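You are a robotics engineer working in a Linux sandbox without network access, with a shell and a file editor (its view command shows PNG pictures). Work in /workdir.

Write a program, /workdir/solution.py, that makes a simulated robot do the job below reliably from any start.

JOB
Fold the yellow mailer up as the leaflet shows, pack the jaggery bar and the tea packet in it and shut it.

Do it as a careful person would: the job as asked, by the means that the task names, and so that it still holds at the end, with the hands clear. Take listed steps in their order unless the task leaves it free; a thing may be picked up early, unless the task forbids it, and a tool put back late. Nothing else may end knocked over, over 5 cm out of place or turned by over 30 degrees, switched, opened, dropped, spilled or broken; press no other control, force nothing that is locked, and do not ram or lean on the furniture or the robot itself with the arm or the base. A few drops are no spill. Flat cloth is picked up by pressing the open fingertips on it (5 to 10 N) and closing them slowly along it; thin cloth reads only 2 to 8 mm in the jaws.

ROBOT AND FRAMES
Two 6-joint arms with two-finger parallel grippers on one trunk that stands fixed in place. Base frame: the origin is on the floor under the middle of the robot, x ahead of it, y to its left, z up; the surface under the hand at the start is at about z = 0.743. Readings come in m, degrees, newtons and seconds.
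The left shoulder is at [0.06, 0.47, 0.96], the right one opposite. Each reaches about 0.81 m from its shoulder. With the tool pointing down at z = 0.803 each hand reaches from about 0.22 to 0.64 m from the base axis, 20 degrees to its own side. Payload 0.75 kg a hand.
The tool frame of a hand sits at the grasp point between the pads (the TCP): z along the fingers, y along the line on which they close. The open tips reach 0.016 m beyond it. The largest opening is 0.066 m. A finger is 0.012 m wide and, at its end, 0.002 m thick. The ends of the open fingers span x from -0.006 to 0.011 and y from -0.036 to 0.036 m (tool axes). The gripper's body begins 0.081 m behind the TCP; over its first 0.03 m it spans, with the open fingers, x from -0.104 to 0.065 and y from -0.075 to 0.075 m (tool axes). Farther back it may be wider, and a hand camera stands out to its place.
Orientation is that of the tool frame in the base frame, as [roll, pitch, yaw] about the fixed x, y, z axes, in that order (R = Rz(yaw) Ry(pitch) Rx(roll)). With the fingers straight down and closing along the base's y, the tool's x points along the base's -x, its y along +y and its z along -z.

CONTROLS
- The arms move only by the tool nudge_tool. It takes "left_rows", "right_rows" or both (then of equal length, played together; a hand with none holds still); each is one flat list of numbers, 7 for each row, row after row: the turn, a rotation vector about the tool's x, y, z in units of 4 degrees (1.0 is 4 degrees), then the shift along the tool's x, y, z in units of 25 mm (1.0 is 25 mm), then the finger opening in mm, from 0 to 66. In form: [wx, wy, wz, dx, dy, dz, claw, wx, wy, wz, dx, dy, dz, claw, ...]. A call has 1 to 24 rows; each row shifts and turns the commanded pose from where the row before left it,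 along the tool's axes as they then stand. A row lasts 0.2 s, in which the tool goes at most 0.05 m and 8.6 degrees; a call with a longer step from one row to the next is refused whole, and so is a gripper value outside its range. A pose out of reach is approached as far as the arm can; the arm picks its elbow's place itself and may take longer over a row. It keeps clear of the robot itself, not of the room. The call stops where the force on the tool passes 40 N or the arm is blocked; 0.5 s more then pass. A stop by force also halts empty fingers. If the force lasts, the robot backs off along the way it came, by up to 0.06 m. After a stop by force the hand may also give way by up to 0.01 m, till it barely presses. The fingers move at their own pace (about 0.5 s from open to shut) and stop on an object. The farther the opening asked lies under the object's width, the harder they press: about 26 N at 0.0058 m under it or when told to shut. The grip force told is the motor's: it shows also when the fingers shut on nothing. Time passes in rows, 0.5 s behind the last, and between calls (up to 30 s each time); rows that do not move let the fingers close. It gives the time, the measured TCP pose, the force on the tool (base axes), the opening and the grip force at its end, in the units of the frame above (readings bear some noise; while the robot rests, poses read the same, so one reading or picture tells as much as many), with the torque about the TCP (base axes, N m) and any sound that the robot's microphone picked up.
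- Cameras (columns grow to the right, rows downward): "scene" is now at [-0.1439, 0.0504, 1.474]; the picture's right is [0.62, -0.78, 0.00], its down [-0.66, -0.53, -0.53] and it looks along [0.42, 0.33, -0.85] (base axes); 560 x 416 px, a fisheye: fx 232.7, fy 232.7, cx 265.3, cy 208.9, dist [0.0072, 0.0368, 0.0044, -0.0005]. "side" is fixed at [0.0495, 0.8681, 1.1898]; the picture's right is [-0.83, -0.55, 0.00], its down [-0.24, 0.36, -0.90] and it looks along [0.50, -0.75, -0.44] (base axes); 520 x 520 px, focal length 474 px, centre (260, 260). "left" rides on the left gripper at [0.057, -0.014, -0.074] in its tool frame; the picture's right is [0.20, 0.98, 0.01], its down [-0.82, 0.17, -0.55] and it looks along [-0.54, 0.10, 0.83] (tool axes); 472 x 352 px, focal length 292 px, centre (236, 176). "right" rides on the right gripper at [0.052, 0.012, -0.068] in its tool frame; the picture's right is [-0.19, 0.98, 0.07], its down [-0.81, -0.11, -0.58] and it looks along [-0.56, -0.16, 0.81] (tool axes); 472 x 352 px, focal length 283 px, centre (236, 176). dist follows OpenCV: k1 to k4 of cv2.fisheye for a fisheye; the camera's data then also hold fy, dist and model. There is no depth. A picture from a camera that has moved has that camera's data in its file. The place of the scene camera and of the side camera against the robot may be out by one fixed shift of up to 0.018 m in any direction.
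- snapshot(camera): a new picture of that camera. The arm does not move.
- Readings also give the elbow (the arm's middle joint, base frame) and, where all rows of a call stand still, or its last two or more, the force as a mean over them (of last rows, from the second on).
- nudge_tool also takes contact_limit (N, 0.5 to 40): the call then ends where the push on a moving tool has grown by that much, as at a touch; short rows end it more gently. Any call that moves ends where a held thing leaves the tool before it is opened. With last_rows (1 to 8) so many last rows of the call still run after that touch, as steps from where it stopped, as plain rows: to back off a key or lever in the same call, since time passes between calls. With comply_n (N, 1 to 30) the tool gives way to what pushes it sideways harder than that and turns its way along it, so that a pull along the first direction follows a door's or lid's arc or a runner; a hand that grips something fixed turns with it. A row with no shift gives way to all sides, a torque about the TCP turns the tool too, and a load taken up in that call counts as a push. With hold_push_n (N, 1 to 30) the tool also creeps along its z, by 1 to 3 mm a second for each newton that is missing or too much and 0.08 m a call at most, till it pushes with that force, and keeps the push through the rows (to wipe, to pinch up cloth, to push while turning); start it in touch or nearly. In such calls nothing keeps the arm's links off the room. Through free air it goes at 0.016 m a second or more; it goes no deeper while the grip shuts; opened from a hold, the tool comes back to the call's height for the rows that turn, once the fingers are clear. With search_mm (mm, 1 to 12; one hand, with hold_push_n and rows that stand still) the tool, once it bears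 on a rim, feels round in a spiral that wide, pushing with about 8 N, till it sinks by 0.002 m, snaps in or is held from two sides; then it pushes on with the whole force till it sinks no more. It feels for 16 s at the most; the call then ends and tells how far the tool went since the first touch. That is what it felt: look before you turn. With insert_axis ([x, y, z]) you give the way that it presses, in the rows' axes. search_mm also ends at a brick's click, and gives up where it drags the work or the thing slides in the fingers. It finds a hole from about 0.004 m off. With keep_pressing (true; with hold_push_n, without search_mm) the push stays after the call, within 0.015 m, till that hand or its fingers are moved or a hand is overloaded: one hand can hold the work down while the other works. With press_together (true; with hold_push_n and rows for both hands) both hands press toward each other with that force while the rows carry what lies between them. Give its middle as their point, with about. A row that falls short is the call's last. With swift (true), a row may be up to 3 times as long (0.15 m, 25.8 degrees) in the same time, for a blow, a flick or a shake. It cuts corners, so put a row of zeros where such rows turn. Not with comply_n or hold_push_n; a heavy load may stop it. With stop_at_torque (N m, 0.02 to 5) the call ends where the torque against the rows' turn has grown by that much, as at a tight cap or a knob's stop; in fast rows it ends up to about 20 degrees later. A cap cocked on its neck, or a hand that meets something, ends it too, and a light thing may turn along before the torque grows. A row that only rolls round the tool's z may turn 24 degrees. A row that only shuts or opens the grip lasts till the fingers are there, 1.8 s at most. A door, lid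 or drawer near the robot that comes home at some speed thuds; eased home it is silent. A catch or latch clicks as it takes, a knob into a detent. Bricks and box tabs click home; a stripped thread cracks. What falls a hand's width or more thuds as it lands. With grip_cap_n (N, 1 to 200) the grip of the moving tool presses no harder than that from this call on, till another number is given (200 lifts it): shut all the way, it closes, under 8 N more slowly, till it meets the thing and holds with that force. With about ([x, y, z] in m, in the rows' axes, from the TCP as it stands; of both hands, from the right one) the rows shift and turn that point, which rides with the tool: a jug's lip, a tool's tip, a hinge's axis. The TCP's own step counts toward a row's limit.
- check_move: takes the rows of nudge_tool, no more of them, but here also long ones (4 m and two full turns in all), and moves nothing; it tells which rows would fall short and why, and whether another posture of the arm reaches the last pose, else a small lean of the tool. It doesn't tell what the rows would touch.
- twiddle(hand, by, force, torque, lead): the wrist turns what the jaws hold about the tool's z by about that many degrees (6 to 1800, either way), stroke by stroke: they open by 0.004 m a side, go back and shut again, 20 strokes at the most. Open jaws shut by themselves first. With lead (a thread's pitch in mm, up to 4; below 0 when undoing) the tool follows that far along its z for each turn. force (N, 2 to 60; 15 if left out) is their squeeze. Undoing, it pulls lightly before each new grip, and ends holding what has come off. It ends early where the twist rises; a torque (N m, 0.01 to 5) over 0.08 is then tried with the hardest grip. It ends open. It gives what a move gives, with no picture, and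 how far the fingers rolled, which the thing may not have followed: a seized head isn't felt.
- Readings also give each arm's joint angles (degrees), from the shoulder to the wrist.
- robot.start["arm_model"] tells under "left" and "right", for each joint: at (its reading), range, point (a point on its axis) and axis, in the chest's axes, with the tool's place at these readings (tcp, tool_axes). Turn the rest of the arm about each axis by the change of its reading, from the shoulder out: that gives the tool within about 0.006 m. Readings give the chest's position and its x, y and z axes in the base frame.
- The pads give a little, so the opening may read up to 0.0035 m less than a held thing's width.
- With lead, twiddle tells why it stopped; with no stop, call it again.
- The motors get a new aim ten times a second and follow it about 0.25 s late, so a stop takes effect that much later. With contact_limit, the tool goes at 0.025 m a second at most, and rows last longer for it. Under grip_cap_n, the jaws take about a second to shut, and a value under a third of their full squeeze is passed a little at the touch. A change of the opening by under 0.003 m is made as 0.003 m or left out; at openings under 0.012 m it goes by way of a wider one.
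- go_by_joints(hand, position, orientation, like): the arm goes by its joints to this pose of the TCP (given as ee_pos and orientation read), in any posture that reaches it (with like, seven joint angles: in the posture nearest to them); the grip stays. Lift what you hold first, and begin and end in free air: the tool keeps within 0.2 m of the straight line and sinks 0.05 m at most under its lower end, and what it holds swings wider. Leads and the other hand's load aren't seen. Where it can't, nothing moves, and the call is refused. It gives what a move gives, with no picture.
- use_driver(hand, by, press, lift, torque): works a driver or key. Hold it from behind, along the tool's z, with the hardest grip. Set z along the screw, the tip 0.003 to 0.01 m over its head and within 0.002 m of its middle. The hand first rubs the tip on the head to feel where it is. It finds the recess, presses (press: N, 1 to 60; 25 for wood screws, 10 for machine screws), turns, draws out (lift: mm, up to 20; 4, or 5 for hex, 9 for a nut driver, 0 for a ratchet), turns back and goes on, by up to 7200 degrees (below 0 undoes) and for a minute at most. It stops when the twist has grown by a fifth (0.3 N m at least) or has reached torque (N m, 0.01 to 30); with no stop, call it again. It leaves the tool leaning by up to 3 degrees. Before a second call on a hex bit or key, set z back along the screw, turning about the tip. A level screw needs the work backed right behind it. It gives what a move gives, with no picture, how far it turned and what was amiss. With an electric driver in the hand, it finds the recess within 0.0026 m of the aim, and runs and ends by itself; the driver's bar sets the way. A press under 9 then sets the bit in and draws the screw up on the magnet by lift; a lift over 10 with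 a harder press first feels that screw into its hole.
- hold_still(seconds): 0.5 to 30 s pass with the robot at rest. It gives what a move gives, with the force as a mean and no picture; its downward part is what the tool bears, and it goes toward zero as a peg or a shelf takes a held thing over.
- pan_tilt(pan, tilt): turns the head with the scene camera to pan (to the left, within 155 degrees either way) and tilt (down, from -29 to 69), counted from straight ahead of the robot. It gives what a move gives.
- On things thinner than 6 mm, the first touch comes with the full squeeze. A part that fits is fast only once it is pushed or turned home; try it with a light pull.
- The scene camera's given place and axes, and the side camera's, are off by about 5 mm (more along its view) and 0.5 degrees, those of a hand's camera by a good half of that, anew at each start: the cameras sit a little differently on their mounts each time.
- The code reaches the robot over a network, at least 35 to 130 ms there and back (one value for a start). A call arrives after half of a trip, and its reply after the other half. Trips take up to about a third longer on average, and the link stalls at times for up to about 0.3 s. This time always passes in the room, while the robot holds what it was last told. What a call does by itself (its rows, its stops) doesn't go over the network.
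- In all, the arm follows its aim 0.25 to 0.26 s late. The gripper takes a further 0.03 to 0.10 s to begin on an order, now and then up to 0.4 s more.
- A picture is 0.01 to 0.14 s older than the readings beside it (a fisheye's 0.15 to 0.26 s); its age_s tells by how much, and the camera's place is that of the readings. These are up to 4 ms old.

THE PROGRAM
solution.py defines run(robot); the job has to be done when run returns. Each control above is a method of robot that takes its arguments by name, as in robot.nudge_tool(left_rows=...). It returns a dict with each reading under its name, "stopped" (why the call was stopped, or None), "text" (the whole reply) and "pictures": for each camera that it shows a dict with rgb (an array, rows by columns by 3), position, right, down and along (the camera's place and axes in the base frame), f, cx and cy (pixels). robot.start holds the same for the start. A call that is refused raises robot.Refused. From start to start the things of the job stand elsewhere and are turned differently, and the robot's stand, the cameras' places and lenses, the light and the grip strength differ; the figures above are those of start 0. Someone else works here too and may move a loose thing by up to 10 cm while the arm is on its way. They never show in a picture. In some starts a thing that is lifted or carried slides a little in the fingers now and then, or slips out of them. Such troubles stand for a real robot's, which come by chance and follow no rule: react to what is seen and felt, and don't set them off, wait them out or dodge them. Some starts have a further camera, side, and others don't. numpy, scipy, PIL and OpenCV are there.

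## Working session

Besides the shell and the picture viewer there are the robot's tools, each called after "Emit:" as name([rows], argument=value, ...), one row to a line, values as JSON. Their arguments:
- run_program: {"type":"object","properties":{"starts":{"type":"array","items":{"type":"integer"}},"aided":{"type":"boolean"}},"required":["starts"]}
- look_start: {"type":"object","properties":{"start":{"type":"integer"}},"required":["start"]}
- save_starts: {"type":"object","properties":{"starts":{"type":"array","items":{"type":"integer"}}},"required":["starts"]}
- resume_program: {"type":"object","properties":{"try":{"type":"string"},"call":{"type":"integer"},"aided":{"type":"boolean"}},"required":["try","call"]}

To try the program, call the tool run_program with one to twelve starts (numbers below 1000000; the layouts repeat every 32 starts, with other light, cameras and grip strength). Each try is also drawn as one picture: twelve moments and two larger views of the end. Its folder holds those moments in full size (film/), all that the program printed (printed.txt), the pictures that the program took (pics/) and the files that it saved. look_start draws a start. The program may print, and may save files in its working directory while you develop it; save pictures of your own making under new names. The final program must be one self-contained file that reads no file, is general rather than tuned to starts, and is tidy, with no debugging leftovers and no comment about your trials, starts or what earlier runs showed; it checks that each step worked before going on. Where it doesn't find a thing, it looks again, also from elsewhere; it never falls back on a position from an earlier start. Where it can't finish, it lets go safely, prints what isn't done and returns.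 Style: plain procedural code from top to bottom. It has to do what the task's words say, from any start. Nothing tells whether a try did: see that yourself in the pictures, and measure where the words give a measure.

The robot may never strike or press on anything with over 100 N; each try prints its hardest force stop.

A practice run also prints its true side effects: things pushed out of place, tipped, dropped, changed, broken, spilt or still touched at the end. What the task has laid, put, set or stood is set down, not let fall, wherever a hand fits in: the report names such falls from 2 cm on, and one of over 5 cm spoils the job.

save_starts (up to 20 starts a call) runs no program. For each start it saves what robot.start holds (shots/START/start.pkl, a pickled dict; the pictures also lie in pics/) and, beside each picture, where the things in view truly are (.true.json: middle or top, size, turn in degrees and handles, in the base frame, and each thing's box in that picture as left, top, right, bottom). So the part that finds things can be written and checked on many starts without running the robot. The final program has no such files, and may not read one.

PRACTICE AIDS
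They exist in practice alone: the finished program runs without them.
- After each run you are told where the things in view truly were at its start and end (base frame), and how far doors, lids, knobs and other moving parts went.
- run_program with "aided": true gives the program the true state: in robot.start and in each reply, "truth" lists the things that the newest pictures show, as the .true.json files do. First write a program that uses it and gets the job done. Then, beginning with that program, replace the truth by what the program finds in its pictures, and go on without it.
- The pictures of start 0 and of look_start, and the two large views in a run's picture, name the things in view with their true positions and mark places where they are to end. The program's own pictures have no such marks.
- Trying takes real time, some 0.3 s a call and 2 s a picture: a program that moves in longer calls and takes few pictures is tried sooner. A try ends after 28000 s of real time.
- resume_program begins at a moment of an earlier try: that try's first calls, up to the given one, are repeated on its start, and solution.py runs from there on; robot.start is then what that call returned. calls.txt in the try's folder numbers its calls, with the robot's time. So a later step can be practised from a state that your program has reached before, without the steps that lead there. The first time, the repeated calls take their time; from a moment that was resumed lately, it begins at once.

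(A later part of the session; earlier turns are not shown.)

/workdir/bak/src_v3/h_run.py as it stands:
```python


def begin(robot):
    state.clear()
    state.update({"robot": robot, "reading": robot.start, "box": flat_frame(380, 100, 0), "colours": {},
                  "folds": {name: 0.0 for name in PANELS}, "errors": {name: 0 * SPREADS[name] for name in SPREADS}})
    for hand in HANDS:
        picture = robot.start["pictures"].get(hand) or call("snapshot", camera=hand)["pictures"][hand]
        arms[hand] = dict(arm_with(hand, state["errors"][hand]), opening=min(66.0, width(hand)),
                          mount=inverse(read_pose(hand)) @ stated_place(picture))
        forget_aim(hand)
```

```bash
cd /workdir && cat src/h_run.py; cat dev/dbg.py dev/build.py dev/o.sh
```

```text
# ---------------------------------------------------------------- the steps of the job

def survey(guesses=({},)):
    """Look over the table with the arms out of the way."""
    for hand in HANDS:
        park(hand)
    view = look(guesses)
    state["packets"] = {name: find_packet(view, name) for name in state["packets"]}
    map_table(view)
    return view


def get_bearings():
    """Find the blank, and learn from its known outline where the cameras and the fingers truly are."""
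    call("pan_tilt", pan=5 + 12 * state["failures"], tilt=55)
    for hand in HANDS:
        park(hand)
    above = take("scene")
    learn_colours([above])
    search_box(add_colours(above), range(-180, 180, 6))
    spreads = {"box": [30, 30, 10], **SPREADS}
    fit([above], spreads, [20, 14, 8, 5])
    views, place = [survey()], state["box"]
    for hand in HANDS:
        own = []
        for q in viewing_postures(hand, 10):
            go_to_posture(hand, q, 66)
            call("hold_still", seconds=0.5)
            own.append(take(hand))
        learn_colours(own)
        views += [add_colours(view) for view in own] + [survey()]
        check(is_at(place, 4), "the blank has been moved")
    fit(views, spreads, [60, 60, 50, 40, 30, 20])
    shares = fit(views, spreads, [20, 12, 8, 5, 3])[:, 0]
    calibrated(shares) #D
    check(np.percentile(shares, 30) > 0.6, "the pictures of the blank do not agree")
    survey()


def raise_back_wall():
    wing, fork = pry_way((182, WING_CREASE), (0, 1), 56.7, 22, -1, 17), fork_way(78 if state["failures"] else 106)
    on_floor = pin_way((-15, -60, CARD), attitude(80, 50, 0), 27)
    on_side = pin_way((0, -180, CARD), attitude(80, 45, 0), 27)
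    survey(any_of(back=range(0, 100, 5)) if state["failures"] else as_believed())
    bring_to(find_place([("right", on_floor), ("right", on_side), ("left", wing), ("left", fork),
                         ("left", pusher_way(30))], (370, 170, 0)))
    if fold("back") < 15:
        if fold("left wing") < 25:
            pry(wing, 10)
        approach("left", fork)
        pin("right", on_floor)
        work("left", fork[1:2], free=True)
        settle("left")
        work("left", fork[2:5], 20)
        st('under', 'left', 'right') #D
        work("left", fork[5:16], 70)
        st('forked', 'left') #D
        work("left", fork[16:], free=True)
        withdraw("right", 0)
        state["folds"].update({"back": 30, "left wing": 9})
        look(any_of(back=range(0, 70, 5)))
        if fold("back") < 15:
            survey([{"left wing": angle} for angle in (0, 40)])
            raise Trouble("the lid did not come up")
    for _ in range(2):
        if fold("back") < 85:
            pusher = pusher_way(fold("back"))
            pin("right", on_side)
            approach("left", pusher)
            work("left", pusher[1:2], free=True)
            work("left", pusher[2:15], 70)
            for push in range(12, 50, 3):
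                work("left", [pusher_at(150, push=push)])
                if np.linalg.norm(force("left")) > 25:
                    break
            call("hold_still", seconds=12)
            st(f'pressed {push}', 'left') #D
            work("left", pusher[15:], 80, free=True)
            withdraw("right", 0)
            state["folds"].update({"back": 86, "left back ear": -15, "right back ear": -15})
            look(any_of(back=range(30, 130, 5)))
    check(fold("back") > 75, "the back wall does not stay up")


def raise_front_wall():
    notch, chisel = pry_way((-HALF_DEPTH, 0), FRONT, 56, 20, 1, 22), chisel_way()
    on_side = pin_way((-5, -110, CARD), attitude(80, 52, 0), 36)
    survey(any_of(front=range(0, 56, 5)))
    if fold("front") > 35:
        return
    bring_to(find_place([("right", on_side), ("left", notch), ("left", chisel), ("left", back_hold_way())], (465, 185, 0)))
    if fold("front") < 10:
        pry(notch, 14)
        state["folds"]["front"] = 6
    approach("left", chisel)
    pin("right", on_side)
    work("left", chisel[1:2], free=True)
    settle("left")
    work("left", chisel[2:4], 15)
    st('under', 'left', 'right') #D
    work("left", chisel[4:15], 40)
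    work("left", chisel[15:18], 30)
    grip("left", 0)
    st(f'pinched w{width("left"):.1f}', 'left') #D
    check(width("left") > 1, "the front wall did not come up")
    withdraw("right", 130)
    work("left", chisel[18:24])
    work("left", chisel[24:])
    state["folds"]["front"] = 52
    let_go("left")


def fold_flap(hand, way):
    """Plough a flap round and pinch it flat on its wall."""
    approach(hand, way)
    work(hand, way[1:2], free=True)
    work(hand, way[2:-1], 50)
    st('ploughed', hand) #D
    work(hand, way[-1:], 25)
    grip(hand, 0, 20)
    st(f'flap shut w{width(hand):.1f}', hand) #D
    check(4 < width(hand) < 14, "a flap did not fold")


def leave_flap(hand, aside=0):
    """Open and draw back. Stepping `aside` with the jaws keeps one finger behind the wall as the flap springs up."""
    T = arms[hand]["goal"] @ frame((0, aside, 0))
    move(hand, [(blend(arms[hand]["goal"], T, 0.3), 30), (T, 66), (backed(T, 25), 66), (backed(T, 75), 66)], 50, free=True)


def roll_side(side):
    """Get under the side's edge while the right hand lifts the mailer, roll it over the ears and press its tabs home."""
    way, held = roll_way(side), arms["right"]["goal"]

    def astride(height, opening, push=0):
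        return at((0, SIDE[side] * 88.5, height), way[-1][0][:3, :3]), opening, -push * UP

    approach("left", way)
    move("right", [(raised(held, 28 * (fold(side + " outer") < 25)), 0)])
    work("left", way[1:3], 50, free=True)
    st('under', 'left') #D
    move("right", [(held, 0)], 50)
    work("left", way[3:], 50)
    st(f'rolled w{width("left"):.0f}', 'left') #D
    work("left", [astride(9, 14)], 20)
    work("left", [astride(9, 0), astride(16, 0)], 10, grip_cap_n=200)
    st(f'shut w{width("left"):.1f}', 'left') #D
    grip("left", 0, 14)
    for height in (10, 6):
        work("left", [astride(height, 0, 20)], 20)
    st(f'down w{width("left"):.1f}', 'left') #D
    work("left", [astride(8, 0)])
    grip("left", 36)
    work("left", [(backed(astride(8, 0)[0], 85), 36)], free=True)


def side_states(side):
    """Flat, sprung back and locked."""
    return [dict(zip((side + " outer", side + " top", side + " inner"), angles))
            for angles in ((0, 0, 0), (25, 5, 5), (51, 35, 68), (90, 80, 100))]


def close_side(side):
    for wall in ("front", "back"):
        ear = "%s %s ear" % (side, wall)
        if fold(ear) < 70:
            fold_flap("left", ear_way(side, wall))
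            leave_flap("left", -30 * SIDE[side] * (wall == "back"))
            state["folds"][ear] = 90
    if side == "left" and state["failures"]:
        nudge = [pusher_at(68, 165), pusher_at(68), pusher_at(100, push=2), pusher_at(80), pusher_at(80, 170)]
        approach("left", nudge)
        work("left", nudge[1:], 60)
    roll_side(side)
    state["folds"].update(side_states(side)[-1], back=90)
    let_go("right", 110)
    survey(side_states(side))
    check(fold(side + " outer") > 75, "the %s side's tabs do not hold" % side)
    state["folds"].update(side_states(side)[-1])


def side_place(side, hold, near):
    ways = [roll_way(side), ear_way(side, "front"), ear_way(side, "back")]
    return find_place([("right", hold)] + [("left", way) for way in ways], near, {"front": 90})


def close_left_side():
    hold = hold_way("right", 48, -38, 90)
    state["folds"]["front"] = 52
    survey(side_states("left") if state["failures"] else as_believed("back"))
    if fold("left outer") > 75:
        state["folds"].update(side_states("left")[-1], front=90, back=90)
        return
    carry(side_place("left", hold, (400, 165, 0)), [hold_way("left", 0, 38)])
    state["folds"]["front"] = 90
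    hold_wall("right", hold)
    let_go("left", 80)
    close_side("left")


def close_right_side():
    hold = hold_way("left", 42, 8)
    if state["failures"]:
        survey(side_states("right"))
    if fold("right outer") > 75:
        state["folds"].update(side_states("right")[-1])
        return
    bring_to(side_place("right", hold, (385, 70, 175)))
    approach("left", [(raised(ear_way("right", "front")[0][0], 60), 66)])
    hold_wall("right", hold)
    close_side("right")


def fold_lid_flaps():
    hold = hold_way("right", 42, -8)
    state["folds"]["left wing"] = min(fold("left wing"), 100)
    survey(any_of(lid=(-24, 0), tuck=(0, 30, 60)) if state["failures"] else as_believed("lid"))
    bring_to(find_place([("right", hold), ("right", wing_way("right")), ("left", tuck_way()),
                         ("left", wing_way("left"))], (380, 150, -5)))
    tuck = tuck_way()
    approach("left", tuck)
    hold_wall("right", hold)
    if fold("tuck") < 45:
        work("left", tuck[:2], free=True)
        grip("left", 0)
        check(width("left") > 1, "the jaws missed the tuck flap")
        work("left", tuck[2:12])
        st('tuck', 'left') #D
        work("left", tuck[12:])
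        let_go("left", 60, 34)
        state["folds"]["tuck"] = 60
        look(as_believed("lid"))

    wing = wing_way("left")
    fold_flap("left", wing)
    work("left", [(tilted_with_lid(wing[-1][0], a), 0) for a in range(-5, -51, -9)])
    call("hold_still", seconds=4)
    work("left", [(tilted_with_lid(wing[-1][0], a), 0) for a in (-45, -35, -24)])
    state["folds"].update({"left wing": 172, "lid": -24})
    let_go("right", 110)
    look(as_believed("lid"))
    fold_flap("right", wing_way("right"))
    for hand in HANDS:
        leave_flap(hand)
        state["folds"][hand + " wing"] = 100


def choose_grasp(packet, level):
    """The right hand's pose round a packet, and its way with it onto that level in the mailer."""
    options = []
    for lean, tip, flip, towards in product((0, 18, -20, -35), (0, 10), (1, -1), (0, 180)):
        R = rot_z(np.radians(towards)) @ rot_x(np.radians(-flip * tip)) @ attitude(0, lean, 0)
        grasp, stow = flat_frame(*packet[:3]) @ at((0, 0, PACKET_FOOT + 9), R), stow_way(level + 12, lean, flip)
        margin = min(follow("right", densely(poses))[1] for poses in ([grasp, raised(grasp, 110)], poses_of(stow)))
        options.append((min(margin, 7) - abs(lean) / 20 - tip / 8, grasp, stow))
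    say('  grasp', np.argmax([o[0] for o in options]), round(max(o[0] for o in options))) #D
    return max(options, key=lambda option: option[0])[1:]


def lies_there(view, name, packet):
    outline = cv2.convexHull(np.int32(project(view["lens"], place_of(view), packet_points(packet))))
    expected, free = filled(view["shape"], outline), robot_depth(view) == FAR
    seen = np.zeros(view["shape"], bool)
    for patch in packet_patches(view, name, 1.3):
        seen |= filled(view["shape"], cv2.convexHull(patch))
    say('  overlap', round((seen & expected & free).sum() / ((seen | expected) & free).sum(), 2)) #D
    return (seen & expected & free).sum() > 0.72 * ((seen | expected) & free).sum()


def seek_packet(name):
    """Look closely with the right hand's camera where the packet was seen from above, or else round about."""
    seen = state["packets"][name]
    spots = ([] if seen is None else [seen[:2]]) + [(430, -200), (400, -60), (560, -130), (330, -300), (540, -330)]
    for spot in spots:
        for distance in (300, 240) if seen is None or spot is not spots[0] else (240, 240):
            middle = np.array([*spot, PACKET_TOP])
            travel("right", [viewing_pose("right", middle, poke_at("right", middle)[:3, :3], distance)], 66)
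            call("hold_still", seconds=0.5)
            packet = find_packet(take("right"), name)
            if packet is None:
                break
            if np.linalg.norm(packet[:2] - spot) < 30:
                return packet
            spot = packet[:2]
    raise Trouble("the %s is not seen" % name)


def pack(name):
    packet, level = seek_packet(name), CARD + 21 * (len(PACKETS) - len(state["packets"]))
    found(name, packet) #D
    grasp, stow = choose_grasp(packet, level)
    opening = min(packet[4] + 11, 66)
    travel("right", [raised(grasp, 35), grasp], opening)
    settle("right", 1.5)
    check(lies_there(take("right"), name, packet), "the %s has been moved" % name)
    move("right", [(grasp, opening)], 60, free=True)
    grip("right", 0, 6)
    held = width("right")
    check(abs(held - packet[4]) < 8, "the jaws missed the %s" % name)
    state["taken at"] = grasp
    move("right", [(raised(grasp, 110), 0)])
    approach("right", stow)
    work("right", stow[:3], free=True)
    settle("right", 2)
    check(width("right") > held - 8, "the %s slipped out" % name)
    work("right", stow[3:], 40)
    st(f'in {held:.1f} {width("right"):.1f}', 'right') #D
    check(width("right") > held - 8, "the %s slipped out" % name)
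    grip("right", held + 8)
    del state["packets"][name], state["taken at"]
    work("right", [(T, held + 8) for T, _ in stow[-2::-1]], 60, free=True)


def put_back():
    """Set down a packet that is still in the right hand where it was taken."""
    grasp = state.pop("taken at", None)
    if grasp is not None and width("right") > 15:
        T = arms["right"]["goal"]
        move("right", [(backed(T, max(110 - T[2, 3], 0)), 0)])
        travel("right", [raised(grasp, 60), grasp], 0)
        move("right", [(raised(grasp, 2), 0)], 40)


def turn_for_packing():
    bring_to(find_place([("right", stow_way(15, 0, 1)), ("right", front_way() + steering_way()),
                         ("left", [closer_at(a) for a in (-35, 0, 45, 90)])], (360, 50, 90)))


def pack_goods():
    survey()
    turn_for_packing()
    for name in list(state["packets"]):
        survey()
        pack(name)


def tuck_in():
    """The left hand brings the lid down while the right one steadies the mailer and steers the tuck flap."""
    closing = [closer_at(a, 2) for a in np.linspace(min(fold("lid"), 45) - 6, 45, 9)]
    front, steering = front_way(), steering_way()
    approach("left", [closer_at(a) for a in (fold("lid") - 14, 45, 90)])
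    approach("right", front + steering)
    work("right", front[1:2], free=True)
    for hand in HANDS:
        settle(hand, 1.5)
    work("right", front[2:3], 20)
    work("left", closing, 50)
    state["folds"]["lid"] = 43
    st('half', 'left', 'right') #D
    work("right", front[3:] + steering[:1], free=True)
    settle("right", 1.5)
    look(as_believed("lid"))
    work("left", closing[-1:], 30)
    work("right", steering[1:6], 30)
    st('steered', 'left', 'right') #D
    move_together({"left": placed([closer_at(row[0], 3) for row in TUCKING]), "right": placed(steering[6:10])}, 20)
    st('tucked', 'left', 'right') #D
    work("right", steering[10:], free=True)


def shut_lid():
    survey(any_of(lid=range(-30, 91, 6), tuck=(60, 90)) if state["failures"] else as_believed("lid"))
    if fold("lid") < 0:
        turn_for_packing()
    if fold("lid") < 60:
        tuck_in()
    else:
        approach("left", [closer_at(a) for a in (fold("lid") - 20, 90)])
    work("left", [closer_at(a, push) for a, push in ((76, 3), (84, 4), (90, 5), (90, 15))], 20)
    call("hold_still", seconds=15)
    st('pressed', 'left') #D
    work("left", [closer_at(90), closer_at(86)], 10)
    state["folds"].update({"lid": 90, "tuck": 88})
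    withdraw("left", 60, 40)
    withdraw("right", 60, 0)
    survey(any_of(lid=range(30, 91, 5)))
    check(fold("lid") > 84, "the lid does not stay shut")


STEPS = (("finding the blank", get_bearings), ("raising the back wall", raise_back_wall),
         ("raising the front wall", raise_front_wall), ("closing the left side", close_left_side),
         ("closing the right side", close_right_side), ("folding the lid's flaps", fold_lid_flaps),
         ("packing the jaggery bar and the tea packet", pack_goods), ("shutting the lid", shut_lid))


def free_hands():
    for hand in HANDS:
        try:
            put_back()
            if pose(hand)[2, 3] < 160 or width(hand) < 20:
                let_go(hand, 80, min(width(hand) + 22, 66))
        except Trouble as trouble:
            print("The %s hand could not draw back: %s" % (hand, trouble))


def begin(robot):
    state.clear()
    state.update(robot=robot, reading=robot.start, box=flat_frame(380, 100, 0), folds=dict.fromkeys(PANELS, 0.0),
                 errors={name: 0 * SPREADS[name] for name in SPREADS}, colours={}, packets=dict.fromkeys(PACKETS),
                 things=cKDTree([-FAR * UP]), step=0, failures=0)
    for hand in HANDS:
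        picture = robot.start["pictures"].get(hand) or call("snapshot", camera=hand)["pictures"][hand]
        arms[hand] = dict(arm_with(hand, state["errors"][hand]), opening=min(66.0, width(hand)),
                          mount=inverse(read_pose(hand)) @ stated_place(picture))
        forget_aim(hand)


def run(robot):
    begin(robot)
    resume() #D
    while state["step"] < len(STEPS) and state["failures"] < 4:
        try:
            if not next_step(): return #D
            STEPS[state["step"]][1]()
            state.update(step=state["step"] + 1, failures=0)
        except Trouble as trouble:
            troubled(trouble) #D
            print("Trouble in %s: %s" % (STEPS[state["step"]][0], trouble))
            state["failures"] += 1
            free_hands()
    left_undone = [what for what, _ in STEPS[state["step"]:]]
    print("Not done: " + ", ".join(left_undone) if left_undone else "The mailer is folded, packed and shut.")

import pickle,copy,traceback,sys
np.set_printoptions(precision=1,suppress=True,linewidth=220)
OUT=[];LOG=[];TRUTH={};FRESH=set();SHOWN={};STOP_AT=99;MAXFAIL=1
def say(*a): OUT.append(" ".join(" ".join(str(x) for x in a).split()).replace('[ ','[').replace(' ]',']'))
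SHORT={'front wall':'F','back wall':'B','lid':'lid','tuck flap':'tuck','left outer wall':'Lo','left wall top':'Lt','left inner wall':'Li','right outer wall':'Ro','right wall top':'Rt','right inner wall':'Ri','left front ear':'Lfe','left back ear':'Lbe','right front ear':'Rfe','right back ear':'Rbe','left lid wing':'Lw','right lid wing':'Rw'}
LONG={v:'yellow mailer '+k for k,v in SHORT.items()}
PN={'F':'front','B':'back','lid':'lid','tuck':'tuck',**{a+k:s+' '+v for a,s in zip('LR',HANDS) for k,v in dict(o='outer',t='top',i='inner',fe='front ear',be='back ear',w='wing').items()}}
def _note(r,name):
    if r.get('truth'): FRESH.clear()
    for t in r.get('truth',[]): TRUTH[t['name']]=t; FRESH.add(t['name'])
    LOG.append(dict(tag=name,**r));_keep()
    for l in r['text'].split('\n'):
        if 'heard' in l and name!='start': say('  ',len(LOG)-1,l)
def _keep(): LOG[-1].update(arms=copy.deepcopy(arms),state={k:v if k=='things' else copy.deepcopy(v) for k,v in state.items() if k not in('robot','reading')})
_call=call
def call(name,**a):
    r=_call(name,**a);_note(r,name);return r
def ang(n): return TRUTH[LONG[n]]['now'] if LONG[n] in TRUTH else np.nan
def true_frame():
    loc={'':(0,0),' back wall':(59,0),' front wall':(-59,0),' left outer wall':(0,93.3),' right outer wall':(0,-93.3)}
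    ks=[k for k in loc if 'yellow mailer'+k in FRESH]
    if not ks: return state['box']
    A=np.array([complex(*loc[k]) for k in ks]);B=np.array([complex(*TRUTH['yellow mailer'+k]['pivot' if k else 'centre'][:2]) for k in ks])*1000
    a=np.angle(((B-B.mean())*np.conj(A-A.mean())).sum()+3000*np.exp(1j*np.radians(TRUTH['yellow mailer']['yaw']+90)));c=B.mean()-A.mean()*np.exp(1j*a)
    return state.get('gauge',np.eye(4))@flat_frame(c.real,c.imag,np.degrees(a))
def ints(v): return np.round(v).astype(int)
def changed():
    o=[v for v in LONG if LONG[v] in FRESH and abs(ang(v)-SHOWN.get(v,0))>1.5]
    SHOWN.update({v:ang(v) for v in o});return ' '.join(f'{v}={ang(v):.0f}' for v in o)
def off(): D=inverse(state['box'])@true_frame();return np.r_[D[:2,3],heading_of(D)]
def st(tag='',*hands):
    M=true_frame();t=TRUTH.get('yellow mailer',{}).get('tilt',0)
    say(len(LOG)-1,tag,*[f"{h[0]}{ints((inverse(M)@pose(h))[:3,3])}f{ints(M[:3,:3].T@force(h))}" for h in hands],f'M{ints(off())}'*bool(abs(off()).max()>1.5),f't{t}'*(t>1),changed())
def looked(share,length,loose):
    c=changed()
    if share<.6 or abs(off()*[1,1,2]).max()>2.5 or loose or c: say(len(LOG)-1,'look %.1f'%share,f'M{ints(off())}'*bool(abs(off()*[1,1,2]).max()>2.5),*[f'{k}:{state["folds"][k]:.0f}' for k in loose],c)
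def calibrated(shares):
    state.pop('gauge',0);o=off();state['gauge']=state['box']@inverse(true_frame());say('cal',np.percentile(shares,[0,30]),o,*[state['errors'][h][[2,9,10,11]] for h in HANDS])
def found(name,p):
    if name in TRUTH: t=TRUTH[name];say('  found',round(state['misfit'],2),np.r_[p[:2]-apply(state['gauge'],np.array(t['centre'])*1000)[:2],(p[2]-t['yaw']+90)%180-90,p[4]-t['size'][1]*1000])
def snap(*cams):
    for c in cams: call('snapshot',camera=c)
def resume():
    if RESUME:
        import base64,zlib
        d=pickle.loads(zlib.decompress(base64.b64decode(RESUME)));arms.update(d['arms']);state.update(d['state']);LOG.extend([None]*d['n']);state['failures']=0
    _note(state['robot'].start,'start');first()
def first(): pass
def next_step():
    if state['step']: call('hold_still',seconds=.5)
    say('==',len(LOG)-1,'step',state['step'],'t',int(state['reading']['time']),changed());return state['step']<STOP_AT
def where(): return ' '.join(f'{f.name}:{f.lineno}' for f in traceback.extract_tb(sys.exc_info()[2]) if f.name not in('run','check','play','move'))
def troubled(t):
    say('!!',len(LOG)-1,str(t)[:110],where(),changed())
    if state['failures']+1>=MAXFAIL: raise SystemExit
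_run=run
def run(robot):
    try: _run(robot)
    except SystemExit: pass
    except Exception as e: say('EXC',where(),repr(e))
    finally:
        say('end',state['step'],'t',int(state['reading']['time']),changed())
        pickle.dump(LOG,open('log.pkl','wb')); open('out.txt','w').write('\n'.join(OUT)+'\n')
import sys,glob,pickle,base64,zlib,re
# build.py final | build.py 'python code or file' [run call]
s=''.join(open(f).read().strip('\n')+'\n\n\n' for f in sorted(glob.glob('/workdir/src/*.py')))
if sys.argv[1]=='final': s=''.join(l for l in s.splitlines(True) if not l.rstrip().endswith('#D'))
else:
    R=''
    if len(sys.argv)>2:
        n=int(sys.argv[3]);e=pickle.load(open(glob.glob(f'/workdir/runs/{sys.argv[2]}/log.pkl')[0],'rb'))[n]
        R=base64.b64encode(zlib.compress(pickle.dumps(dict(arms=e['arms'],state=e['state'],n=n)))).decode()
    s+=f'RESUME={R!r}\n'+open('/workdir/dev/dbg.py').read()+(open('/workdir/dev/'+sys.argv[1]).read() if sys.argv[1].endswith('.py') else sys.argv[1])
compile(s,'solution.py','exec')
open('/workdir/solution.py','w').write(s.rstrip()+'\n')
#!/bin/sh
# o.sh [pattern] [run]: out.txt of every start of the last (or given) run
r=${2:-$(ls /workdir/runs | tail -1 | cut -c1-3)}
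for d in $(ls -dv /workdir/runs/${r}*); do echo "#### $(basename $d)"; grep -E "${1:-.}" $d/out.txt; done
```

```bash
cd /workdir && python3 dev/build.py 'MAXFAIL=3'
```

```text
(no output)
```

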